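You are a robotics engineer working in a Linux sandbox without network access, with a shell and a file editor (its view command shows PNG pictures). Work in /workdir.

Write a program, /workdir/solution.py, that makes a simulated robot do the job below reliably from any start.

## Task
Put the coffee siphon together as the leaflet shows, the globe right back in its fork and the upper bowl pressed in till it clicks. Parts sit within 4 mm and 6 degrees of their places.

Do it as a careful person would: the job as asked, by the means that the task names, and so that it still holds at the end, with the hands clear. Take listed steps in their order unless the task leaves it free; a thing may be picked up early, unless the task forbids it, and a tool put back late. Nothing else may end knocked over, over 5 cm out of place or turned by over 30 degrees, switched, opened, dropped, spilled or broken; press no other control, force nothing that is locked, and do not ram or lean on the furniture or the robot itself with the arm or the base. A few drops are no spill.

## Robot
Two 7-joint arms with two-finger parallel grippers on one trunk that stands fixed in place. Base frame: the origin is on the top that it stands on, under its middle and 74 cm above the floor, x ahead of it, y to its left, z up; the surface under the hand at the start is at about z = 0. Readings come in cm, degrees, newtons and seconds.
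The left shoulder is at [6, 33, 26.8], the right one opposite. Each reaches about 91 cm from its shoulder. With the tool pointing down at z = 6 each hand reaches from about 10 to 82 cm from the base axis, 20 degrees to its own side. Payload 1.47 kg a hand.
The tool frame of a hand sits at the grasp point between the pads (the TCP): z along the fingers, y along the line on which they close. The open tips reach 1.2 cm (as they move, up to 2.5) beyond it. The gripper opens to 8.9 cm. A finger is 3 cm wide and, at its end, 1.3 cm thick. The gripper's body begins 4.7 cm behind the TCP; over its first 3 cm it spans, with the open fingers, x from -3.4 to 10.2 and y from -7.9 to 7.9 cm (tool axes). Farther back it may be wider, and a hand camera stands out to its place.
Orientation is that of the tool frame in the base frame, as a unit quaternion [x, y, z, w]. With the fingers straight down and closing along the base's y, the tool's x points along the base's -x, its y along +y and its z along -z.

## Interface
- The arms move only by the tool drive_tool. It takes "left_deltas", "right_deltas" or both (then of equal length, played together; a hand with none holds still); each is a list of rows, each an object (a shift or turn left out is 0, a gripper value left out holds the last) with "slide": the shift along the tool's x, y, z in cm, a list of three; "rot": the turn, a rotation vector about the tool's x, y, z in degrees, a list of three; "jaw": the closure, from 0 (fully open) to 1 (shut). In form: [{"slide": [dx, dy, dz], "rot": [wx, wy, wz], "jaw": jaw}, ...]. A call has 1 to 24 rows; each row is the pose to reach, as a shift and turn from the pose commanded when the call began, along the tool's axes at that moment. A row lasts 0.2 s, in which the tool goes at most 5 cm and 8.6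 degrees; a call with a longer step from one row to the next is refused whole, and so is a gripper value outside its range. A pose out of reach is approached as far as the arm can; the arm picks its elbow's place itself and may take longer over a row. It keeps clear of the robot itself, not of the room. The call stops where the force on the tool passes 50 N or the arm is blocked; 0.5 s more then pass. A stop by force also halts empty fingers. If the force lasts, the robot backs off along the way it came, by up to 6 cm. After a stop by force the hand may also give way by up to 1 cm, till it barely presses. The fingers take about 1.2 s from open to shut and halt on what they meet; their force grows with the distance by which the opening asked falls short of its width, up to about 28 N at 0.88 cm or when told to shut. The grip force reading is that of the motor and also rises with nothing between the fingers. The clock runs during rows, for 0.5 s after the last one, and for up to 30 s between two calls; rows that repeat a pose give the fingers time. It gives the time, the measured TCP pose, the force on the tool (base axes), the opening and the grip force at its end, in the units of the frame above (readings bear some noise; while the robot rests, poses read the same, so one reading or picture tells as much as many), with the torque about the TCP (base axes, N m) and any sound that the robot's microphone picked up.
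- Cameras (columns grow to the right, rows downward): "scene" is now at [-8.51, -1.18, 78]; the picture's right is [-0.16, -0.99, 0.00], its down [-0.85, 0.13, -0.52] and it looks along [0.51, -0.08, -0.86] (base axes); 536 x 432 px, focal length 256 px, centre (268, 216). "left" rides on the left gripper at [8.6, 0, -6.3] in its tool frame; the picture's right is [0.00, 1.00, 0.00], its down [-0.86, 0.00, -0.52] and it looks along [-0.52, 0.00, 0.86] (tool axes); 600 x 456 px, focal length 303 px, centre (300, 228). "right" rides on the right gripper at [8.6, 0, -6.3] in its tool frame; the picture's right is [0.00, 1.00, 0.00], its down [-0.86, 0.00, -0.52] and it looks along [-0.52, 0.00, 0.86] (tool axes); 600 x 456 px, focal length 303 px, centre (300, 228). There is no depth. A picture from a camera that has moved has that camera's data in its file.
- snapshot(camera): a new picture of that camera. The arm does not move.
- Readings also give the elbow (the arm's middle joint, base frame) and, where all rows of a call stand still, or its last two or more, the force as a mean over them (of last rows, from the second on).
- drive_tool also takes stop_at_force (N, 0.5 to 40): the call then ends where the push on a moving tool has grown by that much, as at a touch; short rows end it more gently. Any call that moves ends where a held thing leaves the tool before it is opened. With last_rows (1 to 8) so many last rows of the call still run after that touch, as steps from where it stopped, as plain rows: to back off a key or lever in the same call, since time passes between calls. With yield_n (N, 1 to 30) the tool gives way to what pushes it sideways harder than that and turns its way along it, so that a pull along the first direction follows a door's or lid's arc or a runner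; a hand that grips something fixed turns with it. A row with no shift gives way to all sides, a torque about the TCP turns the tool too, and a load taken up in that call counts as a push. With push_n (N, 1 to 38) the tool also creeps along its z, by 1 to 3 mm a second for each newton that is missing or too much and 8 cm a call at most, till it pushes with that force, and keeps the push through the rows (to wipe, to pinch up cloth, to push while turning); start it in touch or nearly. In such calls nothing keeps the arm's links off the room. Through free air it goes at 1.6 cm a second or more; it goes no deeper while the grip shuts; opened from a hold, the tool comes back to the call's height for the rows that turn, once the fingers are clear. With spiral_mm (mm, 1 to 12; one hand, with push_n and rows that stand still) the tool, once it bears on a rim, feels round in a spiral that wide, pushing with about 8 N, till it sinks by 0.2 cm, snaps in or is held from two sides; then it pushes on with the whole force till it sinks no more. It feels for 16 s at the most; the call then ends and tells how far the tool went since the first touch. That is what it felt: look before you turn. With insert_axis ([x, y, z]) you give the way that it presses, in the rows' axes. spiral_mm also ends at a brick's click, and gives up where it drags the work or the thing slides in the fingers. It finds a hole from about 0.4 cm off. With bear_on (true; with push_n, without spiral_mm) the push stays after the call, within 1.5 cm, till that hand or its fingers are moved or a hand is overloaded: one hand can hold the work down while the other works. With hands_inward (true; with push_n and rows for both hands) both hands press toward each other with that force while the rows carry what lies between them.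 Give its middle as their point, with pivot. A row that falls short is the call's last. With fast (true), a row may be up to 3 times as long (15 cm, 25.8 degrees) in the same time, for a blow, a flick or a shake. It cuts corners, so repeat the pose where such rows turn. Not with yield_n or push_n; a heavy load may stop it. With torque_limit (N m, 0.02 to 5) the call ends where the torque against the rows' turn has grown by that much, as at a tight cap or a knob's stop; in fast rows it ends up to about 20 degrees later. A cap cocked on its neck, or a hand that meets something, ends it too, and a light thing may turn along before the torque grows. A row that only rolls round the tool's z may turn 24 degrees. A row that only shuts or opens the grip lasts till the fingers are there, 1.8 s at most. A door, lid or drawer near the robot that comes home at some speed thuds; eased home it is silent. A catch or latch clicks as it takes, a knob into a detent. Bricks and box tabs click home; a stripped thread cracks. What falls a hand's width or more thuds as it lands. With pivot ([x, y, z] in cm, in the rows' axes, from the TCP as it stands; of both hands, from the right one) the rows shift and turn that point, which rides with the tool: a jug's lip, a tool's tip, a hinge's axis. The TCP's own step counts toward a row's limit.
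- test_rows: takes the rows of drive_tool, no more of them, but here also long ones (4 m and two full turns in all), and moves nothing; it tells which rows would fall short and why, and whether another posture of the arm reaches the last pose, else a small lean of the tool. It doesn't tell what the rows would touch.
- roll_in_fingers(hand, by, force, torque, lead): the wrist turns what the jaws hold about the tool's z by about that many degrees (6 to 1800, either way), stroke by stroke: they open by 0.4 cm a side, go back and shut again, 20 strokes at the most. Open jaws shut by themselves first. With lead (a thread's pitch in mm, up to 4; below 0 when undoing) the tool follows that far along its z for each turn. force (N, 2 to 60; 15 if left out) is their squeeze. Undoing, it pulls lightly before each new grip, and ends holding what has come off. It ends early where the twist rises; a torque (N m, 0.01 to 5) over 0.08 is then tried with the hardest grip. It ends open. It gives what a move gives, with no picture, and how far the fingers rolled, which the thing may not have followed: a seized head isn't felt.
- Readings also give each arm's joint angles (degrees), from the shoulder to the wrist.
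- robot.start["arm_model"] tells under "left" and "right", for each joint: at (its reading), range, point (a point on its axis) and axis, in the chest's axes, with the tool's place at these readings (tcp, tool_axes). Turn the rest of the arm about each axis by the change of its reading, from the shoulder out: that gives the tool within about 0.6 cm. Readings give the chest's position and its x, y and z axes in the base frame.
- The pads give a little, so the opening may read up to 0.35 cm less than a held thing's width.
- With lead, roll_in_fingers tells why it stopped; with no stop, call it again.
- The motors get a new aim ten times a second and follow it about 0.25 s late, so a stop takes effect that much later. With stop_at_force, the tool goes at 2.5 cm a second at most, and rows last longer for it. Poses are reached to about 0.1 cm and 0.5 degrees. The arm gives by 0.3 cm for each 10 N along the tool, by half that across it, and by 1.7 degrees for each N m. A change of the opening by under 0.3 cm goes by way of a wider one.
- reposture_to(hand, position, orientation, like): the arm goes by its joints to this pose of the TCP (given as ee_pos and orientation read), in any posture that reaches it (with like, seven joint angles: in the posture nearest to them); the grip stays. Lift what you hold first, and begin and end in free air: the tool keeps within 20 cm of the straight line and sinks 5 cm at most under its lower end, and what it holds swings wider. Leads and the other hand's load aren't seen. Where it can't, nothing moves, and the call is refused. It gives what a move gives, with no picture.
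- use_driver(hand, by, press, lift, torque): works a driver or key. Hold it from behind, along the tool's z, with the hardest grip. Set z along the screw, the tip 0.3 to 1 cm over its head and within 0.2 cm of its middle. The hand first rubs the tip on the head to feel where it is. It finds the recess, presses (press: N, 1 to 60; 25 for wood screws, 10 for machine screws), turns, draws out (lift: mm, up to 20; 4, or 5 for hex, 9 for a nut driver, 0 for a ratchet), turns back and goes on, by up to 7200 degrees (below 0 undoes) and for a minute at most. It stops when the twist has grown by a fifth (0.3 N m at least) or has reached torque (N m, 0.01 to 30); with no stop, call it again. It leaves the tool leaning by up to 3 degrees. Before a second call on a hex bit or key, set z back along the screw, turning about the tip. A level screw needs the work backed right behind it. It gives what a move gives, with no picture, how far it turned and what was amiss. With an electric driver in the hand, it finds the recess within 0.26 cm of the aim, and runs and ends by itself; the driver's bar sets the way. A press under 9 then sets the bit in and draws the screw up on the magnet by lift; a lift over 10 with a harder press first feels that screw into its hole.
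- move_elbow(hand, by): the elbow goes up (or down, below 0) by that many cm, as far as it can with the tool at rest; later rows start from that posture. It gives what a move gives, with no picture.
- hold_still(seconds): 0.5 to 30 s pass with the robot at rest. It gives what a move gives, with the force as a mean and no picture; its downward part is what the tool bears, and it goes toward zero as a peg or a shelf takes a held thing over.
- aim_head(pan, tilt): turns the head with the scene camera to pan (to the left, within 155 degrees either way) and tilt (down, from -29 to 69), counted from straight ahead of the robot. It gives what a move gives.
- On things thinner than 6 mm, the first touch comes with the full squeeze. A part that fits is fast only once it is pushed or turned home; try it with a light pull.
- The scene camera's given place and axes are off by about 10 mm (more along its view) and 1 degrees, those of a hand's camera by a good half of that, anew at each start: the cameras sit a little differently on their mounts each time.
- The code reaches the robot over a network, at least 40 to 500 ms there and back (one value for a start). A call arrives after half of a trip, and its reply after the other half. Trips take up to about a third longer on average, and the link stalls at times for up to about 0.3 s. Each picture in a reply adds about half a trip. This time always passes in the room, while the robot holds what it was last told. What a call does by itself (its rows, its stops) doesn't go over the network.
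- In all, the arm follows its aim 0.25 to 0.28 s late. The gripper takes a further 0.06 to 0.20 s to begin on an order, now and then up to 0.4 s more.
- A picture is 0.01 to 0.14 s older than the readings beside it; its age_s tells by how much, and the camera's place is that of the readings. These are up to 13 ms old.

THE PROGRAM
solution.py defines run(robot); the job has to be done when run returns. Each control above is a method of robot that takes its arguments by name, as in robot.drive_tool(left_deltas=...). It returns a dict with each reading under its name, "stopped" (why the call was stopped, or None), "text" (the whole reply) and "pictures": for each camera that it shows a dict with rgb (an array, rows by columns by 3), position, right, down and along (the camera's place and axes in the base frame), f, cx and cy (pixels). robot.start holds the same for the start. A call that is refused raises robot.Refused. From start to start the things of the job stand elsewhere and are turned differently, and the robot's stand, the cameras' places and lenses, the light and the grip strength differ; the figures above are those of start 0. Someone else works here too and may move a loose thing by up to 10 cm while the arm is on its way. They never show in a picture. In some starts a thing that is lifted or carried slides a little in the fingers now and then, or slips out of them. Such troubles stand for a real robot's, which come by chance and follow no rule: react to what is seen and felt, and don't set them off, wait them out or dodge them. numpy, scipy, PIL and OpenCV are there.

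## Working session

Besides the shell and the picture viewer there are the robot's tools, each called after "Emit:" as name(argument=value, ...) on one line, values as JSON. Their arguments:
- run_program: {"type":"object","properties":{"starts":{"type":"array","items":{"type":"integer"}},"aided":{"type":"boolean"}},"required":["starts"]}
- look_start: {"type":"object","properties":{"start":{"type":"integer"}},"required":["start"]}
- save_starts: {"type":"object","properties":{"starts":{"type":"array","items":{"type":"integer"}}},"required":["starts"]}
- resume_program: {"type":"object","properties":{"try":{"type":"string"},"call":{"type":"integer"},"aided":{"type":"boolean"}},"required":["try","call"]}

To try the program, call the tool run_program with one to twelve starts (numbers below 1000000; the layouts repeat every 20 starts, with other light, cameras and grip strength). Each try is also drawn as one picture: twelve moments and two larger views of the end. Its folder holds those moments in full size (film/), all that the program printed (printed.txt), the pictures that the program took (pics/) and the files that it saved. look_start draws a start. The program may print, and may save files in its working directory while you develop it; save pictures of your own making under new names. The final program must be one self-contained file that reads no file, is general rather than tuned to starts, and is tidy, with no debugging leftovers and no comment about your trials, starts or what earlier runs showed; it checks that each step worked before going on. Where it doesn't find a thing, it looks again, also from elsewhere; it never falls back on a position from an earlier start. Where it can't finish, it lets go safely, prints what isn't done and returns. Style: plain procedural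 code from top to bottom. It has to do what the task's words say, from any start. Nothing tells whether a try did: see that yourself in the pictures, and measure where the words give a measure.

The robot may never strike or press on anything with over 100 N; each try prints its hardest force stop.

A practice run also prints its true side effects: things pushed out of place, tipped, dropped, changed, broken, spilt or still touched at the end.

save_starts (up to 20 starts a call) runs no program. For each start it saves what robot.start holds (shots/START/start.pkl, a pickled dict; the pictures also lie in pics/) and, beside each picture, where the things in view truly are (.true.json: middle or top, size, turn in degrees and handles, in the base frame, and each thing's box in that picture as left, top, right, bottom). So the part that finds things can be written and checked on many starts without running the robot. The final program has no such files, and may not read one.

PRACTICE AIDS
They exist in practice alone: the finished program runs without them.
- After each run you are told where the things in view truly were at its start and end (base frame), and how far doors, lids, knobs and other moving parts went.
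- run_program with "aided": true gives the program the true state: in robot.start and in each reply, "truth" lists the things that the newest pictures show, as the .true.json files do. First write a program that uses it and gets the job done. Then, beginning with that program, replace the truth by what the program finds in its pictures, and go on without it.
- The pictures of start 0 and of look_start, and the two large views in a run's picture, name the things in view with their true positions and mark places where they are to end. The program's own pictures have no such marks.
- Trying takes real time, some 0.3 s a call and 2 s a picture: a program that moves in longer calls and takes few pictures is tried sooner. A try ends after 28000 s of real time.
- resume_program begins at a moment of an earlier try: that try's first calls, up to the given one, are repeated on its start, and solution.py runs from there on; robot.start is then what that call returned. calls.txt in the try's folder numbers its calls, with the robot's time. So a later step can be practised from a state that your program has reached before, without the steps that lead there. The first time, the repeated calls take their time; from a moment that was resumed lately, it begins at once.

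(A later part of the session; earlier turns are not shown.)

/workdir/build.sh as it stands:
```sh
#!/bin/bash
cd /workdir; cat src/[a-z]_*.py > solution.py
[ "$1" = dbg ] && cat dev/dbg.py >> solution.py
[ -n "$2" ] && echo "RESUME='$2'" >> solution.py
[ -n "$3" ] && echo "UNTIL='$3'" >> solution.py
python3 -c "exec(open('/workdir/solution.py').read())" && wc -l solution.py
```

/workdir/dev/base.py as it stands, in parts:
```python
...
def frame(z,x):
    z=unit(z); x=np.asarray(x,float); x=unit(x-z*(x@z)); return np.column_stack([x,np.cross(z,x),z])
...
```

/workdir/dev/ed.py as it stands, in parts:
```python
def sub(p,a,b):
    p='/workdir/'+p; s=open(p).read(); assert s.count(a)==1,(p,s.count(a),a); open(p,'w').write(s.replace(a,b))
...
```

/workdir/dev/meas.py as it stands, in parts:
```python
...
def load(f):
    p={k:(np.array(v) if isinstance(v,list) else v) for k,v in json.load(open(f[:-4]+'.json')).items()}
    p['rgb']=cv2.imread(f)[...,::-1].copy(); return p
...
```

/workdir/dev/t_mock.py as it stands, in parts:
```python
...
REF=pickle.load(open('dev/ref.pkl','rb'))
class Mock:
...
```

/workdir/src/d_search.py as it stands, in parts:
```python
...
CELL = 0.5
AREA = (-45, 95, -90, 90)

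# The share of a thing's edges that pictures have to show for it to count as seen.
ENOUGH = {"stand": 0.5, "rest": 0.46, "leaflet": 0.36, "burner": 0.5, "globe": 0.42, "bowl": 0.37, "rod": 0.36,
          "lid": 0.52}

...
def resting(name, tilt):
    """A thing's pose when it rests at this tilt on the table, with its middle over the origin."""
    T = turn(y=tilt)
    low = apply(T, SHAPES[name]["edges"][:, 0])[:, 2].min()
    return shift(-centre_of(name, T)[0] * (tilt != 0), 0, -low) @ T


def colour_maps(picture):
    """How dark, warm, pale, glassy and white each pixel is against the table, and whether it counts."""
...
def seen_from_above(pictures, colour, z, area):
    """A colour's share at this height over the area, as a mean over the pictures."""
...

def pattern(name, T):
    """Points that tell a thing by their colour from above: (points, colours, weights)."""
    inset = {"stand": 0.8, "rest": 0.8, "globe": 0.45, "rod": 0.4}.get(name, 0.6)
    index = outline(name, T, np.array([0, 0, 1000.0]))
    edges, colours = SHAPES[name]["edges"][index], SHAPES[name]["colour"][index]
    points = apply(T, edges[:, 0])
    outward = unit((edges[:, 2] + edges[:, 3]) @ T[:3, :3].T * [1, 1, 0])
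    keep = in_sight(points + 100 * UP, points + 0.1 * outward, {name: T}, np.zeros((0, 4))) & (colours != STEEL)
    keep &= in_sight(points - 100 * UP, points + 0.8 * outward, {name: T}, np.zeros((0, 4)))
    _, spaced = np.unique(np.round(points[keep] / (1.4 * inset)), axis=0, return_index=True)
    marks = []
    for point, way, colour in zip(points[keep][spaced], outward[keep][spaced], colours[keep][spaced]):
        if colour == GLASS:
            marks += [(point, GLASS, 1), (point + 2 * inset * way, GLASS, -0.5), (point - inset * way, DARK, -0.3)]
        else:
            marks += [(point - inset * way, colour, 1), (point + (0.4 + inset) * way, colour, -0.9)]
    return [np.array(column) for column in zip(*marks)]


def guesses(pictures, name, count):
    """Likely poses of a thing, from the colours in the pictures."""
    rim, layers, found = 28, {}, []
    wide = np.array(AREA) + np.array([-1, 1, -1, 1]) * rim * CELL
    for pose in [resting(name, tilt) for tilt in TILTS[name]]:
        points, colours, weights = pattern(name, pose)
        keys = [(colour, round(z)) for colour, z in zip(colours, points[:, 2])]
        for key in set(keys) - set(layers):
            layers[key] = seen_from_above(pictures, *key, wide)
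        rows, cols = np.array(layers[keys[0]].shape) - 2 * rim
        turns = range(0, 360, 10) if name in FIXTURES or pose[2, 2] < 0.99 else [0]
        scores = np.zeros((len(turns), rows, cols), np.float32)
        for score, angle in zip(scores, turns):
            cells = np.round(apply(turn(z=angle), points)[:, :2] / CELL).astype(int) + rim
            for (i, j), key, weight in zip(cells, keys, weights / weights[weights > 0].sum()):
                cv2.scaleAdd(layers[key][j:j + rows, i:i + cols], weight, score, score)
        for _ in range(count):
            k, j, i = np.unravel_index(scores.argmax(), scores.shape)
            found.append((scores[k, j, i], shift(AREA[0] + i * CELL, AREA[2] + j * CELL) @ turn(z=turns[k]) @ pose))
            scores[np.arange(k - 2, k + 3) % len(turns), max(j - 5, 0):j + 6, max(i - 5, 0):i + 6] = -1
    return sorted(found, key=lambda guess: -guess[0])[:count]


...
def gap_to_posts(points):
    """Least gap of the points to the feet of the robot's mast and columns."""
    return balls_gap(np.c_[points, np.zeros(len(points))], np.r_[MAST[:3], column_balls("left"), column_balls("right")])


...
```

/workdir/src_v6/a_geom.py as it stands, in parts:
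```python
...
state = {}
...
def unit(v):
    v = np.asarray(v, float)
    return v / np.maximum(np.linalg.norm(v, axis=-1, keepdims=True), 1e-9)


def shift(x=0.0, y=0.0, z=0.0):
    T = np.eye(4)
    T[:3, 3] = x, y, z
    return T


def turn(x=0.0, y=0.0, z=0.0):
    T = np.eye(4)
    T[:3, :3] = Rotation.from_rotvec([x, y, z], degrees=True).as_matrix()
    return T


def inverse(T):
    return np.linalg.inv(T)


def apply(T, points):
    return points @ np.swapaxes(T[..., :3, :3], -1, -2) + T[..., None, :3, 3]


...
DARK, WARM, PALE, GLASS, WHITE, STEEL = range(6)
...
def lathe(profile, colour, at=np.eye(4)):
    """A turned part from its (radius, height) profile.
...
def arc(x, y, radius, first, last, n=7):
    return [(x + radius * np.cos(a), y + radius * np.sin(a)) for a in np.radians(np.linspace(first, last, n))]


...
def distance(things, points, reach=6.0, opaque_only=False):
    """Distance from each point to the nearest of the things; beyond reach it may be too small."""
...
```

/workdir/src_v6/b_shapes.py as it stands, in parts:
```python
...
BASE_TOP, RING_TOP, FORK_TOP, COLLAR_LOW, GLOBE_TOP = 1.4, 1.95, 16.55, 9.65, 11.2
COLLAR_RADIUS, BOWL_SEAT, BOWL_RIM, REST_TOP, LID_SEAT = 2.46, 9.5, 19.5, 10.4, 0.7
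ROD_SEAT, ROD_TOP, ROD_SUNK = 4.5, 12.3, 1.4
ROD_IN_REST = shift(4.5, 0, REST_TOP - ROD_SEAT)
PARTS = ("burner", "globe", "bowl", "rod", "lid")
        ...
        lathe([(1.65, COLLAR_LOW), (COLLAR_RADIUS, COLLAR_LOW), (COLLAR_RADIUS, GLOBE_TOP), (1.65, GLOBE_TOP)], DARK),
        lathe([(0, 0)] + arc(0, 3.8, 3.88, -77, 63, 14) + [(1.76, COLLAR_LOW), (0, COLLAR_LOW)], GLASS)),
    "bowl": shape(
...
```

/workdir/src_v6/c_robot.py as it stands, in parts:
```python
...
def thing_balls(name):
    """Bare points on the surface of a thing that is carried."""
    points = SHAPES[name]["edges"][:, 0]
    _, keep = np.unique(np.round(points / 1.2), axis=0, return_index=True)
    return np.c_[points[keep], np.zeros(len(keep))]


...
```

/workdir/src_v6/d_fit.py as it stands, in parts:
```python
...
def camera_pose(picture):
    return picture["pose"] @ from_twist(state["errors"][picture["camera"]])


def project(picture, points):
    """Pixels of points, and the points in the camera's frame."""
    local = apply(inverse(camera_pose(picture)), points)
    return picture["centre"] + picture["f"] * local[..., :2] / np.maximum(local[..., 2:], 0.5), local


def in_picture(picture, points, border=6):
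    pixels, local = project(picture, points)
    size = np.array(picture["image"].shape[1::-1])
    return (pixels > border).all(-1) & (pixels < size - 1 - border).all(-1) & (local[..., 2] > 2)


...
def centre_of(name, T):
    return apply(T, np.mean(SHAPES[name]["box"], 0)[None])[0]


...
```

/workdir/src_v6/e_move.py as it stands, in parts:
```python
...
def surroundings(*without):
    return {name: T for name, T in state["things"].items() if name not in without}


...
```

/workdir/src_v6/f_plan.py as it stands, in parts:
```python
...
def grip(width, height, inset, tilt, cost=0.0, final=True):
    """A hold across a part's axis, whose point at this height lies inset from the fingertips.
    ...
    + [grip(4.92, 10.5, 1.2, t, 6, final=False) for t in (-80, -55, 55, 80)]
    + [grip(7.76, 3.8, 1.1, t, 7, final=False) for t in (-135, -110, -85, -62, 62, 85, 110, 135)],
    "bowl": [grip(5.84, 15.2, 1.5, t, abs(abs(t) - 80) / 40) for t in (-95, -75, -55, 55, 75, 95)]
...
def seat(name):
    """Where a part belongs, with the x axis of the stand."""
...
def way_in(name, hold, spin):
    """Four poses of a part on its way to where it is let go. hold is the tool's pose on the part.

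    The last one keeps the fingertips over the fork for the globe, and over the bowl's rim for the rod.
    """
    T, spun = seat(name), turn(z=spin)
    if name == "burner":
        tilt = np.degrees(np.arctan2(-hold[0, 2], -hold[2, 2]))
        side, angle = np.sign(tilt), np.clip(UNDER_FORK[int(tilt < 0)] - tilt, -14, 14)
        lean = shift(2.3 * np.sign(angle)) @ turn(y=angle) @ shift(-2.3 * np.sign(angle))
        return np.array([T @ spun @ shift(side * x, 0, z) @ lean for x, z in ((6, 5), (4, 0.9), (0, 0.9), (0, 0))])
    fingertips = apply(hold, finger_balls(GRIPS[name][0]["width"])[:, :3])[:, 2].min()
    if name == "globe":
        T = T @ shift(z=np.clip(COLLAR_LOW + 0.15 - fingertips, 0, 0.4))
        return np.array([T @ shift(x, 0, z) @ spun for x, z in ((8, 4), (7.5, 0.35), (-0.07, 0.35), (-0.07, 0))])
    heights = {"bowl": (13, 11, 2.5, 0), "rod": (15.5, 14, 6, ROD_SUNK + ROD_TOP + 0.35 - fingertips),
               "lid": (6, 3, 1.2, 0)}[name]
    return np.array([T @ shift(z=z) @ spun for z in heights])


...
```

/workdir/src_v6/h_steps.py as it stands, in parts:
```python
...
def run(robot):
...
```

```bash
cd /workdir; python - <<'E'
exec(open('dev/ed.py').read())
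sub('src/d_search.py','''def pattern(name, T):
''','''def bulb_outlines(pictures, area):
    """How well the pictures show the outline of the globe's bulb at each place of the area, standing or lying."""
    x, y = np.meshgrid(np.arange(area[0], area[1], CELL), np.arange(area[2], area[3], CELL))
    middles, a = np.stack([x, y, 0 * x + BULB_MIDDLE], -1).reshape(-1, 3), np.arange(20)[:, None] * np.pi / 10
    total, weight = np.zeros(x.size), np.full(x.size, 0.7)
    for picture in pictures:
        maps, counts = colour_maps(picture)
        lines, shown = cv2.GaussianBlur(maps[GLASS], (0, 0), 0.8), np.flatnonzero(in_picture(picture, middles, -20))
        for part in np.array_split(shown, 10) if len(shown) > 10 else []:
            local = project(picture, middles[part])[1][:, None]
            across = unit(np.cross(local, [0, 1, 0]))
            ring = np.cos(a) * across + np.sin(a) * unit(np.cross(local, across))
            on, beside = (pixels_of(picture, local + r * ring).astype(np.float32) for r in BULB_RADIUS + np.r_[0, 0.7])
            seen, line, clutter = (cv2.remap(image, at, None, cv2.INTER_LINEAR)
                                   for image, at in ((counts, on), (lines, on), (lines, beside)))
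            total[part] += np.mean(seen * (line - clutter), 1)
            weight[part] += seen.mean(1)
    return (total / weight).reshape(x.shape).astype(np.float32)


def pattern(name, T):
''')
sub('src/d_search.py','''    return [np.array(column) for column in zip(*marks)]
''','''    if name == "globe":
        marks.append((T[:3, 3] + BULB_MIDDLE * T[:3, 2], BULB, 2 * len(spaced)))
    return [np.array(column) for column in zip(*marks)]
''')
sub('src/d_search.py','''            layers[key] = seen_from_above(pictures, *key, wide)
''','''            layers[key] = bulb_outlines(pictures, wide) if key[0] == BULB else seen_from_above(pictures, *key, wide)
''')
sub('src/d_search.py','''AREA = (-45, 95, -90, 90)
''','''AREA = (-45, 95, -90, 90)

# A mark of the globe's pattern that stands for the whole outline of its bulb, and not for a colour.
BULB = -1
''')
sub('src/d_fit.py','''def project(picture, points):
    """Pixels of points, and the points in the camera's frame."""
    local = apply(inverse(camera_pose(picture)), points)
    return picture["centre"] + picture["f"] * local[..., :2] / np.maximum(local[..., 2:], 0.5), local
''','''def pixels_of(picture, local):
    return picture["centre"] + picture["f"] * local[..., :2] / np.maximum(local[..., 2:], 0.5)


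def project(picture, points):
    """Pixels of points, and the points in the camera's frame."""
    local = apply(inverse(camera_pose(picture)), points)
    return pixels_of(picture, local), local
''')
sub('src/b_shapes.py','''COLLAR_RADIUS, BOWL_SEAT, BOWL_RIM, REST_TOP, LID_SEAT = 2.46, 9.5, 19.5, 10.4, 0.7
''','''BULB_MIDDLE, BULB_RADIUS, COLLAR_RADIUS = 3.8, 3.88, 2.46
BOWL_SEAT, BOWL_RIM, REST_TOP, LID_SEAT = 9.5, 19.5, 10.4, 0.7
''')
sub('src/b_shapes.py','''        lathe([(0, 0)] + arc(0, 3.8, 3.88, -77, 63, 14) + [(1.76, COLLAR_LOW), (0, COLLAR_LOW)], GLASS)),''','''        lathe([(0, 0)] + arc(0, BULB_MIDDLE, BULB_RADIUS, -77, 63, 14) + [(1.76, COLLAR_LOW), (0, COLLAR_LOW)], GLASS)),''')
sub('src/f_plan.py','grip(7.76, 3.8, 1.1, t, 7, final=False)','grip(7.76, BULB_MIDDLE, 1.1, t, 7, final=False)')
E
awk 'length>120' src/*.py
export OMP_NUM_THREADS=1 OPENBLAS_NUM_THREADS=1; time ( (python dev/t_rank.py globe 0 > /tmp/r0.txt 2>&1 &  python dev/t_rank.py globe 1 > /tmp/r1.txt 2>&1; wait) ); sort /tmp/r0.txt /tmp/r1.txt | sed 's/_start/_/' | grep globe | paste - - -
```

```text
033_160_9 globe@0:0(28.8)	033_161_9 globe@0:0(2.2)	033_162_9 globe@0:0(2.2)
033_163_9 globe@0:0(2.0)	033_164_23 globe@0:0(2.0)	033_164_9 globe@0:0(2.8)
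033_165_9 globe@0:0(30.6)	033_166_9 globe@0:0(2.1)	033_167_9 globe@0:0(2.0)
033_168_9 globe@0:0(28.8)	033_174_9 globe@0:0(26.0)	033_175_20 globe@0:0(35.5)
033_175_52 globe@0:0(35.0)	033_175_9 globe@0:0(2.8)	033_179_27 globe@0:0(1.6)
033_179_9 globe@0:0(1.6)	037_219_21 globe@102:0(1.6)	037_219_9 globe@0:0(1.9)
037_239_9 globe@0:0(1.4)	037_259_9 globe@0:0(32.0)	037_279_21 globe@102:0(1.7)
037_279_9 globe@0:0(1.8)	038_219_9 globe@0:0(1.8)	038_221_20 globe@0:0(1.5)
038_221_9 globe@0:0(1.7)	038_222_9 globe@0:0(2.0)	038_225_9 globe@0:0(2.6)
038_228_21 globe@0:0(2.3)	038_228_9 globe@0:0(2.5)	038_229_9 globe@0:0(1.9)
038_231_9 globe@0:0(2.2)	038_237_20 globe@0:0(34.8)	038_237_52 globe@102:0(1.6)
038_237_69 globe@101:0(29.7)	038_237_9 globe@0:0(2.3)	039_219_21 globe@102:0(1.7)
039_219_57 globe@0:0(1.9)	039_219_9 globe@0:0(2.0)	039_237_9 globe@0:0(2.2)
039_240_20 globe@0:0(2.7)	039_240_9 globe@0:0(30.4)	039_243_9 globe@0:0(2.2)
039_246_23 globe@102:0(1.9)	039_246_9 globe@0:0(2.1)	039_247_9 globe@0:0(2.0)
039_250_9 globe@0:0(30.5)	039_254_20 globe@0:0(27.5)	039_254_9 globe@0:0(2.0)
039_255_9 globe@0:0(33.7)	039_257_9 globe@0:0(1.9)	039_258_40 globe@102:0(2.0)
039_258_56 globe@102:0(2.1)	039_258_73 globe@102:0(1.9)	039_258_9 globe@0:0(1.8)
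039_299_21 globe@0:0(1.6)	039_299_36 globe@102:0(1.2)	039_299_74 globe@102:0(1.5)
039_299_9 globe@0:0(1.5)	040_301_9 globe@0:0(2.5)	040_302_9 globe@0:0(2.0)
040_303_25 globe@0:0(1.7)	040_303_9 globe@0:0(1.9)	040_305_9 globe@0:0(2.1)
040_306_50 globe@0:0(2.1)	040_306_9 globe@0:0(33.4)	040_307_43 globe@101:0(23.1)
040_307_63 globe@101:0(1.6)	040_307_80 globe@101:0(1.4)	040_307_9 globe@0:0(2.1)
040_308_9 globe@0:0(34.0)	040_311_20 globe@0:0(2.2)	040_311_41 globe@0:0(1.4)
040_311_9 globe@0:0(2.2)	040_314_38 globe@0:0(31.7)	040_314_9 globe@0:0(1.8)
040_317_21 globe@0:0(1.7)	040_317_9 globe@0:0(1.8)	040_318_40 globe@102:0(33.5)
040_318_9 globe@0:0(2.0)	040_319_21 globe@102:0(2.0)	040_319_9 globe@0:0(1.7)
real	3m22.820s
user	6m16.304s
sys	0m4.942s
```

```bash
cd /workdir; cat dev/t_self.py; ls dev
```

```text
import sys
_argv=sys.argv; __name__='x'
exec(open('/workdir/dev/t_mock.py').read())
def wg(h,q):
    fr=chain(h,q); th=surroundings('unseen',*(state['held'] or ())[1:2] if state['held'] and state['held'][0]==h else ())
    return world_gap(np.hstack([moved(fr[0],ROUGH_HAND),arm_balls(*fr)]),th or TH,30)
G=[];LD=[]
_rp=Mock.reposture_to
def rp(s,hand,position,orientation,like):
    G.append(wg(hand,np.array([s.q[hand],like]))); return _rp(s,hand,position,orientation,like)
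Mock.reposture_to=rp
_lead=lead
def lead(h,p): LD.append(1); return _lead(h,p)
for L in map(int,sys.argv[1:]):
    G.clear(); LD.clear(); D=pickle.load(open(REF[L]['dir']+'/data.pkl','rb')); TH=REF[L]['things']; R=Mock(D['start']); t=time.time(); print(L,end=' ')
    try: run(R)
    except SystemError: pass
    g=np.array(G); print(f'   calls {R.n} sim {R.t:.0f} cpu {time.time()-t:.0f} lead {len(LD)} repost {len(G)} end<10: {(g[:,1]<10).sum()} start<10: {(g[:,0]<10).sum()}',flush=True)
base.py
clean_026.py
clean_036.py
dbg.py
dims_out.txt
dims_src.txt
e1.py
e2.py
e2lib.py
e3.py
ed.py
endview.py
ev.py
ev2.py
ev3.py
kin.py
load.py
meas.py
mk_surveys.py
mkref.py
mont.py
names.py
ortho.py
q1.py
q2.py
q3.py
q4.py
q5.py
r_data.py
r_phys.py
rect.py
ref.pkl
rp.py
t_123.py
t_bulb.py
t_close.py
t_creep.py
t_det.py
t_dims.py
t_drive.py
t_drop.py
t_fit.py
t_grip.py
t_leaf.py
t_mock.py
t_mock2.py
t_mock3.py
t_plan.py
t_post.py
t_post2.py
t_post3.py
t_pp.py
t_push.py
t_rank.py
t_self.py
t_watch.py
t_why.py
truth.py
x_drive.py
x_lean.py
x_post.py
x_push.py
```

```bash
cd /workdir; cat dev/t_mock.py; cat dev/t_drop.py; cat dev/t_mock3.py | head -60
```

```text
exec(open('/workdir/dev/load.py').read())
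REF=pickle.load(open('dev/ref.pkl','rb'))
class Mock:
    class Refused(Exception): pass
    def __init__(s,st):
        s.start=st; s.q={h:np.array(st[h+'_joint angles'],float) for h in HANDS}; s.w={h:8.9 for h in HANDS}; s.t=0; s.n=0; s.T={}; s.mingap=9
        for h in HANDS:
            T=shift(*st[h+'_ee_pos']); T[:3,:3]=Rotation.from_quat(st[h+'_orientation']).as_matrix(); s.T[h]=T
    def rep(s,stopped=None):
        s.n+=1; r={'time_s':s.t,'stopped':stopped,'text':'heard: snap'}
        for h in HANDS: r.update({h+'_ee_pos':s.T[h][:3,3].tolist(),h+'_orientation':Rotation.from_matrix(s.T[h][:3,:3]).as_quat().tolist(),h+'_joint angles':s.q[h].tolist(),h+'_gripper_width':s.w[h],h+'_grip_force':27,h+'_force':[0,0,0]})
        return r
    def hold_still(s,seconds): s.t+=seconds; return s.rep()
    def aim_head(s,**k): return s.rep()
    def reposture_to(s,hand,position,orientation,like):
        T=shift(*position); T[:3,:3]=Rotation.from_quat(orientation).as_matrix(); s.T[hand]=T; s.t+=1+abs(s.q[hand]-like).max()/40; s.q[hand]=np.array(like); return s.rep()
    def drive_tool(s,stop_at_force=None,**k):
        (key,rows),=k.items(); h=key[:-7]; T0=s.T[h]; s.t+=.7
        for r in rows:
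            s.t+=.25
            if 'jaw' in r: s.w[h]=OPEN*(1-r['jaw']) if r['jaw']<1 else W[0]; s.t+=1; continue
            T=T0@from_twist(r['slide']+r['rot']); q,ok=solve_arm(h,T,[s.q[h]])
            if not ok[0]: print('   unreachable'); return s.rep()
            s.q[h]=q[0]; s.T[h]=T
            if stop_at_force==3 and state['held'] and SET[0] and apply(T@inverse(state['held'][2]),SHAPES[state['held'][1]]['edges'][:,0])[:,2].min()<0.01: return s.rep('force')
        return s.rep()
W=[0];SET=[0]
def look(c): pause(); return {'pose':tool_pose(c)@CAMERA if c in HANDS else np.eye(4)}
def confirm(*a): pass
def measure(*a,**k): return True
def follow_globe(p): pass
def in_place(p,n): state['things'][n]=seat(n); return True
def tilt_of(p): return np.degrees(np.arctan2(-p[0,2],-p[2,2]))
_take=take
def take(n,pl):
    if pl: W[0]=pl[0][2]['width']; print(f"| {n} {pl[0][1][0]} t{tilt_of(pl[0][2]['pose']):.0f} c{pl[0][0]:.1f}",end=' ',flush=True)
    _take(n,pl)
_sd=set_down
def set_down(sp): SET[0]=1; n=state['held'][1]; _sd(sp); SET[0]=0; print('->',centre_of(n,state['things'][n]).round(0),end=' ')
_lr=look_round
def look_round(h,m,c,*a,**k):
    r=_lr(h,m,c,*a,**k)
    if len(r)<c: print(f'VIEWS{len(r)}',end=' ')
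    return r
def survey():
    if state['troubles']: raise SystemError
    overview(0); state['things']=dict(TH)
    feet = [apply(T, thing_balls(name)[:, :3]) for name, T in state["things"].items()]
    feet = np.concatenate(feet + [column_balls(hand)[:, :3] for hand in HANDS] + [[[0, 0, 0]]])
    state["table"] = feet[feet[:, 2] < 1, :2].tolist()
if __name__=='__main__':
  for L in map(int,sys.argv[1:]):
    D=pickle.load(open(REF[L]['dir']+'/data.pkl','rb')); TH=REF[L]['things']; R=Mock(D['start']); t=time.time(); print(L,end=' ')
    try: run(R)
    except SystemError: pass
    print(f'   calls {R.n} sim {R.t:.0f} cpu {time.time()-t:.0f}',flush=True)
exec(open('/workdir/dev/load.py').read())
import re as _re
only=sys.argv[1].split(',')
for d in sorted(glob.glob('runs/023_*')):
    txt=open(d+'/log.txt').read()
    ev=[(int(a),int(p),n) for a,p,n in _re.findall(r'\[(\d+) t\d+ p(\d+)\] ## Trouble: the (\w+) is no longer',txt) if n in only]
    if not ev: continue
    L=load_log(d)
    for call_no,p,n in ev:
        b=int(_re.search(r'p(\d+)\] +recognise stand',txt[txt.index(f'[{call_no} t'):]).group(1))
        load_state(f'{d}/state_t{call_no}.pkl'); at(L[b-1]); state['things'].pop(n,None)
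        pics=[l['pic'] for l in L[p:b]]; t=np.array(L[b-1]['truth'][n]['centre'])
        g=guesses(pics,n,12)
        e=[np.linalg.norm(centre_of(n,T)-t) for s,T in g]; k=next((i for i,x in enumerate(e) if x<2.5),None)
        ok=find(pics,n,[])
        print(d[-2:],n,t,L[b-1]['truth'][n]['tilt'],'rank',k,np.round([s for s,T in g[:4]],2),ok,ok and centre_of(n,state['things'][n])-t,ok and round(angle_between(state['things'][n][:3,2],UP)),flush=True)
    del L
import sys
ARGS=sys.argv[1:]; __name__='x'
exec(open('/workdir/dev/t_mock.py').read())
_survey=survey
def survey():
    _survey(); state['done']=list(PARTS[:PARTS.index(NAME)])
    for n in state['done']: state['things'][n]=seat(n)
    rng=np.random.default_rng(SEED); c=centre_of(NAME,state['things'][NAME])
    while 1:
        T=shift(*(c[:2]+rng.uniform(-9,9,2)))@turn(z=rng.uniform(0,360))@resting(NAME,TILT); p=apply(T,thing_balls(NAME)[:,:3])
        if distance(surroundings(NAME),p).min()>.3 and balls_gap(np.c_[p,0*p[:,0]],np.r_[MAST[:3],column_balls('left'),column_balls('right')])>0: break
    state['things'][NAME]=T; print(centre_of(NAME,T).round(),round(np.degrees(np.arctan2(T[1,2],T[0,2]))),end=' ')
_put=put_in
def put_in(n):
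    _put(n)
    if n==NAME: print('OK',end=' '); raise SystemError
NAME,TILT=ARGS[0],int(ARGS[1])
for SEED in map(int,ARGS[2:]):
    L=SEED%20; D=pickle.load(open(REF[L]['dir']+'/data.pkl','rb')); TH=REF[L]['things']; R=Mock(D['start']); t=time.time(); print(NAME,TILT,SEED,end=' ')
    try: run(R)
    except SystemError: pass
    print(f' cpu {time.time()-t:.0f}',flush=True)
```

```bash
cd /workdir; cat > dev/t_mock4.py <<'E'
import sys
ARGS=sys.argv[1:]; __name__='x'
exec(open('/workdir/dev/t_mock.py').read())
_survey=survey
def survey():
    if state['troubles']:
        if len(state['troubles'])>1: raise SystemError
        state['things'].pop('unseen',None); return
    _survey(); state['done']=list(PARTS[:PARTS.index(NAME)])
    for n in state['done']: state['things'][n]=seat(n)
    rng=np.random.default_rng(SEED); c=centre_of(NAME,state['things'][NAME])
    if SEED==307:
        T=shift(9.87,4.93)@turn(z=np.degrees(np.arctan2(-.2,-.96)))@resting(NAME,TILT); state['things']['lid']=shift(7.6,9.7)
    else:
      # rolls from its place in a random direction till it meets something, or for up to 18 cm
      while 1:
        a=rng.uniform(0,360); way=turn(z=rng.uniform(0,360))[:2,0]; far=rng.uniform(2,18); T=None
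        for s in np.arange(0,far,.3):
            T1=shift(*(c[:2]+s*way))@turn(z=a)@resting(NAME,TILT); p=apply(T1,thing_balls(NAME)[:,:3])
            if distance(surroundings(NAME),p).min()<0 or gap_to_posts(p)<-.5: break
            T=T1
        if T is not None: break
    state['things'][NAME]=T; print(centre_of(NAME,T).round(),round(np.degrees(np.arctan2(T[1,2],T[0,2]))),end=' ')
_put=put_in
def put_in(n):
    _put(n)
    if n==NAME: print('OK',end=' '); raise SystemError
_print=print
def print(*a,**k): k.setdefault('end',' '); _print(*a,**k)
NAME,TILT=ARGS[0],int(ARGS[1])
for SEED in map(int,ARGS[2:]):
    L=SEED%20; D=pickle.load(open(REF[L]['dir']+'/data.pkl','rb')); TH=REF[L]['things']; R=Mock(D['start']); t=time.time(); print(NAME,TILT,SEED,end=' ')
    try: run(R)
    except SystemError: pass
    _print(f' cpu {time.time()-t:.0f}',flush=True)
E
export OMP_NUM_THREADS=1 OPENBLAS_NUM_THREADS=1; time ( (timeout 560 python dev/t_mock4.py globe 102 307 $(seq 0 2 19) > /tmp/r0.txt 2>&1 &  timeout 560 python dev/t_mock4.py globe 102 $(seq 1 2 19) > /tmp/r1.txt 2>&1; wait) ); cat /tmp/r0.txt; echo; cat /tmp/r1.txt
```

```text
globe 102 307 [10.  5.  4.] -168 | globe r t110 c15.8 -> [24. 15.  4.] | globe r t85 c12.4 OK  cpu 150
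globe 102 0 [ 56. -21.   4.] -131 | globe r t-80 c10.9 -> [ 54. -33.   6.] | globe r t-0 c1.7 OK  cpu 54
globe 102 2 [ 54. -17.   4.] 94 | globe r t-80 c11.7 -> [ 54. -24.   6.] | globe r t-0 c1.8 OK  cpu 46
globe 102 4 [ 49. -17.   4.] -20 | globe r t60 c10.9 OK  cpu 13
globe 102 6 [ 43. -18.   4.] -166 | globe l t85 c10.9 OK  cpu 12
globe 102 8 [ 56. -29.   4.] 118 | globe r t85 c10.5 OK  cpu 13
globe 102 10 [ 48. -26.   4.] -16 | globe r t-60 c12.6 -> [ 57. -36.   6.] | globe r t-0 c1.9 OK  cpu 51
globe 102 12 [ 59. -23.   4.] 90 | globe r t60 c10.2 OK  cpu 13
globe 102 14 [ 35. -24.   4.] -61 | globe r t55 c11.5 -> [ 45. -30.   6.] | globe r t-0 c1.8 OK  cpu 59
globe 102 16 [ 41. -21.   4.] -156 | globe l t110 c13.1 -> [ 54. -15.   4.] | globe l t60 c11.2 OK  cpu 56
globe 102 18 [ 19. -22.   4.] 144 | globe l t-62 c16.5 -> [30. -9.  6.] | globe r t-0 c2.9 OK  cpu 54

globe 102 1 [ 60. -40.   4.] -176 | globe r t-62 c12.9 -> [ 63. -39.   6.] | globe r t-0 c1.6 OK  cpu 44
globe 102 3 [ 54. -22.   4.] 31 | globe r t85 c10.9 OK  cpu 17
globe 102 5 [ 62. -30.   4.] -70 | globe r t-85 c11.0 OK  cpu 13
globe 102 7 [34. -3.  4.] -135 | globe l t80 c13.2 -> [24. 12.  6.] | globe r t-0 c6.7 OK  cpu 55
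globe 102 9 [ 60. -12.   4.] -47 | globe r t-80 c9.0 -> [54. -9.  6.] | globe l t-0 c2.0 OK  cpu 89
globe 102 11 [ 37. -16.   4.] 46 | globe r t85 c10.9 OK  cpu 13
globe 102 13 [ 52. -44.   4.] -49 | globe r t-80 c11.0 -> [ 48. -39.   6.] | globe r t-0 c3.4 OK  cpu 48
globe 102 15 [ 61. -32.   4.] -111 | globe r t-80 c11.5 -> [ 54. -30.   6.] | globe r t-0 c3.6 OK  cpu 46
globe 102 17 [ 53. -21.   4.] -56 | globe r t85 c10.8 OK  cpu 14
globe 102 19 [ 61. -29.   4.] 151 | globe r t85 c10.3 OK  cpu 12
real	8m44.775s
user	14m7.025s
sys	0m6.780s
```

```bash
cd /workdir; ./build.sh dbg; python -c "import ast;ast.parse(open('solution.py').read())"
```

```text
2167 solution.py
```

Emit:
run_program(starts=[320,324,327,329,330,332,333,335,336,338,339,347], aided=true)

```text
start 320: the program ran to its end; ended at 814 s after 375 calls; force stops 0; side effects: none; picture: runs/041_start320/film.png
truly, at the start (base frame, cm): siphon stand middle [36.4, -17.7, 8.9], turned 53.0 degrees; spirit burner middle [44.7, -6.9, 2.3], turned 21.0 degrees; glass globe middle [55.6, -23.6, 5.6], turned 129.0 degrees; filter rod middle [24.0, 10.1, 12.1], turned 128.0 degrees; siphon lid middle [46.2, 5.3, 1.6], turned 172.0 degrees; upper bowl middle [24.9, -5.0, 2.8], turned -155.0 degrees; wooden bowl rest middle [26.8, 6.5, 5.2], turned 128.0 degrees; leaflet middle [39.5, -48.3, 13.3], turned 133.0 degrees
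truly, at the end (base frame, cm): siphon stand middle [36.4, -17.7, 8.9], turned 53.0 degrees; spirit burner middle [38.0, -19.0, 3.7], turned 33.0 degrees; glass globe middle [38.0, -18.9, 12.5], turned 112.0 degrees; siphon lid middle [37.9, -18.9, 29.0], turned 131.0 degrees; upper bowl middle [38.0, -18.9, 18.4], turned -114.0 degrees; leaflet middle [39.5, -48.3, 13.3], turned 133.0 degrees
375 The siphon is put together.

start 324: the program ran to its end; ended at 1422 s after 622 calls; force stops 0; side effects: none; picture: runs/041_start324/film.png
truly, at the start (base frame, cm): siphon stand middle [34.7, -14.9, 8.9], turned 115.0 degrees; spirit burner middle [64.6, -27.0, 2.3], turned -76.0 degrees; glass globe middle [56.1, -16.7, 5.6], turned -74.0 degrees; filter rod middle [26.4, 7.0, 12.1], turned 111.0 degrees; siphon lid middle [50.2, -5.5, 1.6], turned -142.0 degrees; upper bowl middle [22.8, -5.8, 2.5], turned -168.0 degrees; wooden bowl rest middle [28.0, 2.8, 5.2], turned 111.0 degrees; leaflet middle [46.0, -56.8, 13.3], turned 124.0 degrees
truly, at the end (base frame, cm): siphon stand middle [34.6, -14.9, 8.9], turned 115.0 degrees; spirit burner middle [36.5, -14.1, 3.7], turned 139.0 degrees; glass globe middle [36.4, -14.0, 12.5], turned -58.0 degrees; siphon lid middle [36.3, -14.1, 29.0], turned -155.0 degrees; upper bowl middle [36.4, -14.0, 18.4], turned -83.0 degrees; leaflet middle [46.0, -56.8, 13.3], turned 124.0 degrees
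43 Trouble: the burner is not where it was.
287 Trouble: the bowl is not where it was.
622 The siphon is put together.

start 327: the program ran to its end; ended at 1145 s after 508 calls; force stops 0; side effects: none; picture: runs/041_start327/film.png
truly, at the start (base frame, cm): siphon stand middle [6.2, -12.5, 8.9], turned 88.0 degrees; spirit burner middle [7.1, 19.9, 2.3], turned 50.0 degrees; glass globe middle [23.9, 4.9, 5.6], turned -122.0 degrees; filter rod middle [28.2, -31.4, 12.1], turned -69.0 degrees; siphon lid middle [7.9, 8.9, 1.6], turned 170.0 degrees; upper bowl middle [25.3, -7.9, 2.5], turned -129.0 degrees; wooden bowl rest middle [26.6, -27.2, 5.2], turned -69.0 degrees; leaflet middle [48.7, 14.0, 13.3], turned -95.0 degrees
truly, at the end (base frame, cm): siphon stand middle [6.2, -12.5, 8.9], turned 88.0 degrees; spirit burner middle [8.3, -12.5, 3.7], turned 101.0 degrees; glass globe middle [8.1, -12.6, 12.5], turned -127.0 degrees; siphon lid middle [8.0, -12.7, 29.0], turned 151.0 degrees; upper bowl middle [8.1, -12.6, 18.4], turned -66.0 degrees
164 Trouble: the bowl is not where it was.
508 The siphon is put together.

start 329: the program ran to its end; ended at 1077 s after 516 calls; force stops 0; side effects: none; picture: runs/041_start329/film.png
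truly, at the start (base frame, cm): siphon stand middle [39.2, -18.0, 8.9], turned -138.0 degrees; spirit burner middle [56.7, -7.4, 2.3], turned 84.0 degrees; glass globe middle [62.1, -22.5, 5.6], turned 45.0 degrees; filter rod middle [16.9, 3.3, 12.1], turned 147.0 degrees; siphon lid middle [47.8, 4.1, 1.6], turned -124.0 degrees; upper bowl middle [25.1, 5.4, 2.7], turned 104.0 degrees; leaflet middle [48.2, -58.9, 13.3], turned 121.0 degrees; wooden bowl rest middle [20.6, 0.8, 5.2], turned 147.0 degrees
truly, at the end (base frame, cm): siphon stand middle [39.2, -18.0, 8.9], turned -138.0 degrees; spirit burner middle [37.9, -16.5, 3.7], turned 65.0 degrees; glass globe middle [37.9, -16.5, 12.5], turned 71.0 degrees; siphon lid middle [38.0, -16.5, 29.0], turned -142.0 degrees; upper bowl middle [37.9, -16.5, 18.4], turned -107.0 degrees; leaflet middle [48.2, -58.9, 13.3], turned 121.0 degrees
299 Trouble: the lid is not where it was.
375 Trouble: the lid is no longer in the fingers.
516 The siphon is put together.

start 330: the program ran to its end; ended at 751 s after 382 calls; force stops 0; side effects: none; picture: runs/041_start330/film.png
truly, at the start (base frame, cm): siphon stand middle [56.5, -8.7, 8.9], turned -136.0 degrees; spirit burner middle [42.1, 11.4, 2.3], turned 39.0 degrees; glass globe middle [47.2, -29.5, 5.6], turned -42.0 degrees; filter rod middle [23.9, -7.1, 12.1], turned 153.0 degrees; siphon lid middle [33.7, 2.7, 1.6], turned -75.0 degrees; upper bowl middle [44.8, -17.2, 2.5], turned 59.0 degrees; wooden bowl rest middle [27.9, -9.2, 5.2], turned 153.0 degrees; leaflet middle [40.5, -50.5, 13.3], turned 129.0 degrees
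truly, at the end (base frame, cm): siphon stand middle [56.5, -8.7, 8.9], turned -136.0 degrees; spirit burner middle [55.1, -7.2, 3.7], turned 70.0 degrees; glass globe middle [55.0, -7.3, 12.5], turned -25.0 degrees; siphon lid middle [55.0, -7.3, 29.0], turned -94.0 degrees; upper bowl middle [55.0, -7.3, 18.4], turned 146.0 degrees; leaflet middle [40.5, -50.5, 13.3], turned 129.0 degrees
382 The siphon is put together.

start 332: the program ran to its end; ended at 893 s after 433 calls; force stops 0; side effects: none; picture: runs/041_start332/film.png
truly, at the start (base frame, cm): siphon stand middle [33.4, -21.8, 8.9], turned -149.0 degrees; spirit burner middle [47.1, -6.5, 2.3], turned 84.0 degrees; glass globe middle [55.0, -21.1, 5.6], turned 36.0 degrees; filter rod middle [16.1, 3.9, 12.1], turned 134.0 degrees; siphon lid middle [21.9, 15.2, 1.6], turned -50.0 degrees; upper bowl middle [46.3, 6.2, 2.5], turned -161.0 degrees; leaflet middle [34.8, -53.9, 13.3], turned 140.0 degrees; wooden bowl rest middle [19.2, 0.6, 5.2], turned 134.0 degrees
truly, at the end (base frame, cm): siphon stand middle [33.4, -21.8, 8.9], turned -149.0 degrees; spirit burner middle [32.5, -20.1, 3.7], turned 71.0 degrees; glass globe middle [32.3, -20.1, 12.5], turned 42.0 degrees; siphon lid middle [32.2, -20.2, 29.0], turned -108.0 degrees; upper bowl middle [32.3, -20.1, 18.4], turned -90.0 degrees; leaflet middle [34.8, -53.9, 13.3], turned 140.0 degrees
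433 The siphon is put together.

start 333: the program ran to its end; ended at 1136 s after 485 calls; force stops 0; side effects: none; picture: runs/041_start333/film.png
truly, at the start (base frame, cm): siphon stand middle [37.7, -13.2, 8.9], turned -28.0 degrees; spirit burner middle [57.2, -15.9, 2.3], turned -83.0 degrees; glass globe middle [43.2, -32.7, 5.6], turned -65.0 degrees; filter rod middle [17.5, -0.7, 12.1], turned 135.0 degrees; siphon lid middle [49.5, -1.1, 1.6], turned 70.0 degrees; upper bowl middle [26.1, 5.0, 2.5], turned -123.0 degrees; wooden bowl rest middle [20.7, -3.9, 5.2], turned 135.0 degrees; leaflet middle [30.1, -58.0, 13.3], turned 136.0 degrees
truly, at the end (base frame, cm): siphon stand middle [30.2, -18.0, 8.9], turned -29.0 degrees; spirit burner middle [29.3, -19.8, 3.7], turned -5.0 degrees; glass globe middle [29.2, -19.8, 12.5], turned -102.0 degrees; siphon lid middle [29.2, -19.7, 29.0], turned 33.0 degrees; upper bowl middle [29.2, -19.8, 18.4], turned -139.0 degrees; leaflet middle [30.1, -58.0, 13.3], turned 136.0 degrees
67 Trouble: the stand is not where it was.
171 Trouble: there is no way to carry the globe on.
485 The siphon is put together.

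start 335: the program ran to its end; ended at 1048 s after 503 calls; force stops 0; side effects: none; picture: runs/041_start335/film.png
truly, at the start (base frame, cm): siphon stand middle [37.8, -18.3, 8.9], turned -43.0 degrees; spirit burner middle [48.2, -6.1, 2.3], turned -35.0 degrees; glass globe middle [57.6, -25.4, 5.6], turned 170.0 degrees; filter rod middle [15.9, 1.4, 12.1], turned 131.0 degrees; siphon lid middle [36.4, 10.9, 1.6], turned -97.0 degrees; upper bowl middle [13.9, -7.9, 2.8], turned 123.0 degrees; leaflet middle [36.5, -52.8, 13.3], turned 132.0 degrees
truly, at the end (base frame, cm): siphon stand middle [37.8, -18.3, 8.9], turned -43.0 degrees; spirit burner middle [36.5, -19.8, 3.7], turned -31.0 degrees; glass globe middle [36.4, -19.8, 12.5], turned -174.0 degrees; siphon lid middle [36.3, -19.7, 29.0], turned -143.0 degrees; upper bowl middle [36.4, -19.8, 18.4], turned -103.0 degrees; leaflet middle [36.5, -52.8, 13.3], turned 132.0 degrees
232 Trouble: the rest is not where it was.
503 The siphon is put together.

start 336: the program ran to its end; ended at 746 s after 377 calls; force stops 0; side effects: none; picture: runs/041_start336/film.png
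truly, at the start (base frame, cm): siphon stand middle [29.5, -15.3, 8.9], turned 49.0 degrees; spirit burner middle [62.8, -18.5, 2.3], turned -177.0 degrees; glass globe middle [44.0, -22.3, 5.6], turned 133.0 degrees; filter rod middle [20.9, 8.8, 12.1], turned 135.0 degrees; siphon lid middle [17.2, -0.4, 1.6], turned -135.0 degrees; upper bowl middle [53.8, 4.2, 2.5], turned 133.0 degrees; leaflet middle [35.1, -52.6, 13.3], turned 135.0 degrees; wooden bowl rest middle [24.0, 5.7, 5.2], turned 135.0 degrees
truly, at the end (base frame, cm): siphon stand middle [29.5, -15.3, 8.9], turned 49.0 degrees; spirit burner middle [31.1, -16.5, 3.7], turned 131.0 degrees; glass globe middle [31.1, -16.6, 12.5], turned 135.0 degrees; siphon lid middle [31.0, -16.6, 29.0], turned -138.0 degrees; upper bowl middle [31.1, -16.6, 18.4], turned -41.0 degrees; leaflet middle [35.1, -52.6, 13.3], turned 135.0 degrees
377 The siphon is put together.

start 338: the program ran to its end; ended at 765 s after 384 calls; force stops 0; side effects: none; picture: runs/041_start338/film.png
truly, at the start (base frame, cm): siphon stand middle [22.7, 9.6, 8.9], turned 34.0 degrees; spirit burner middle [13.0, 1.7, 2.3], turned -144.0 degrees; glass globe middle [20.1, -15.3, 5.6], turned -129.0 degrees; filter rod middle [43.5, 22.1, 12.1], turned 24.0 degrees; siphon lid middle [43.7, 2.3, 1.6], turned -148.0 degrees; upper bowl middle [54.7, 3.2, 2.5], turned 122.0 degrees; wooden bowl rest middle [39.5, 20.2, 5.2], turned 24.0 degrees
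truly, at the end (base frame, cm): siphon stand middle [22.7, 9.6, 8.9], turned 34.0 degrees; spirit burner middle [23.9, 7.9, 3.7], turned -169.0 degrees; glass globe middle [23.8, 7.9, 12.5], turned 43.0 degrees; siphon lid middle [23.8, 8.0, 29.0], turned -132.0 degrees; upper bowl middle [23.8, 7.9, 18.4], turned -111.0 degrees
382 The siphon is put together.

start 339: the program ran to its end; ended at 1592 s after 661 calls; force stops 0; side effects: none; picture: runs/041_start339/film.png
truly, at the start (base frame, cm): siphon stand middle [44.2, -15.3, 8.9], turned -50.0 degrees; spirit burner middle [57.0, -1.8, 2.3], turned -104.0 degrees; glass globe middle [55.5, -26.6, 5.6], turned 135.0 degrees; filter rod middle [25.8, 8.9, 12.1], turned 122.0 degrees; siphon lid middle [31.3, 19.7, 1.6], turned 152.0 degrees; upper bowl middle [37.9, 0.0, 2.5], turned 120.0 degrees; wooden bowl rest middle [28.3, 5.1, 5.2], turned 122.0 degrees; leaflet middle [48.9, -60.5, 13.3], turned 123.0 degrees
truly, at the end (base frame, cm): siphon stand middle [44.2, -15.3, 8.9], turned -50.0 degrees; spirit burner middle [42.7, -16.6, 3.7], turned -89.0 degrees; glass globe middle [42.5, -16.5, 12.5], turned -130.0 degrees; siphon lid middle [42.6, -16.6, 29.0], turned 113.0 degrees; upper bowl middle [42.5, -16.5, 18.4], turned -158.0 degrees; leaflet middle [48.9, -60.5, 13.3], turned 123.0 degrees
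53 Trouble: the globe is no longer in the fingers.
117 Trouble: the globe is no longer in the fingers.
267 Trouble: the globe is not where it was.
391 Trouble: the bowl is not where it was.
660 The siphon is put together.

start 347: the program ran to its end; ended at 1303 s after 591 calls; force stops 0; side effects: none; picture: runs/041_start347/film.png
truly, at the start (base frame, cm): siphon stand middle [6.2, -12.5, 8.9], turned 88.0 degrees; spirit burner middle [7.1, 19.9, 2.3], turned 50.0 degrees; glass globe middle [23.9, 4.9, 5.6], turned -122.0 degrees; filter rod middle [28.2, -31.4, 12.1], turned -69.0 degrees; siphon lid middle [7.9, 8.9, 1.6], turned 170.0 degrees; upper bowl middle [25.3, -7.9, 2.5], turned -129.0 degrees; leaflet middle [48.7, 14.0, 13.3], turned -95.0 degrees; wooden bowl rest middle [26.6, -27.2, 5.2], turned -69.0 degrees
truly, at the end (base frame, cm): siphon stand middle [6.2, -12.5, 8.9], turned 88.0 degrees; spirit burner middle [8.2, -12.6, 3.7], turned 46.0 degrees; glass globe middle [8.1, -12.6, 12.5], turned -38.0 degrees; siphon lid middle [8.1, -12.6, 29.0], turned 159.0 degrees; upper bowl middle [8.1, -12.6, 18.4], turned -109.0 degrees
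167 Trouble: the bowl is not where it was.
451 Trouble: the lid is no longer in the fingers.
521 Trouble: the lid is no longer in the fingers.
591 The siphon is put together.
```

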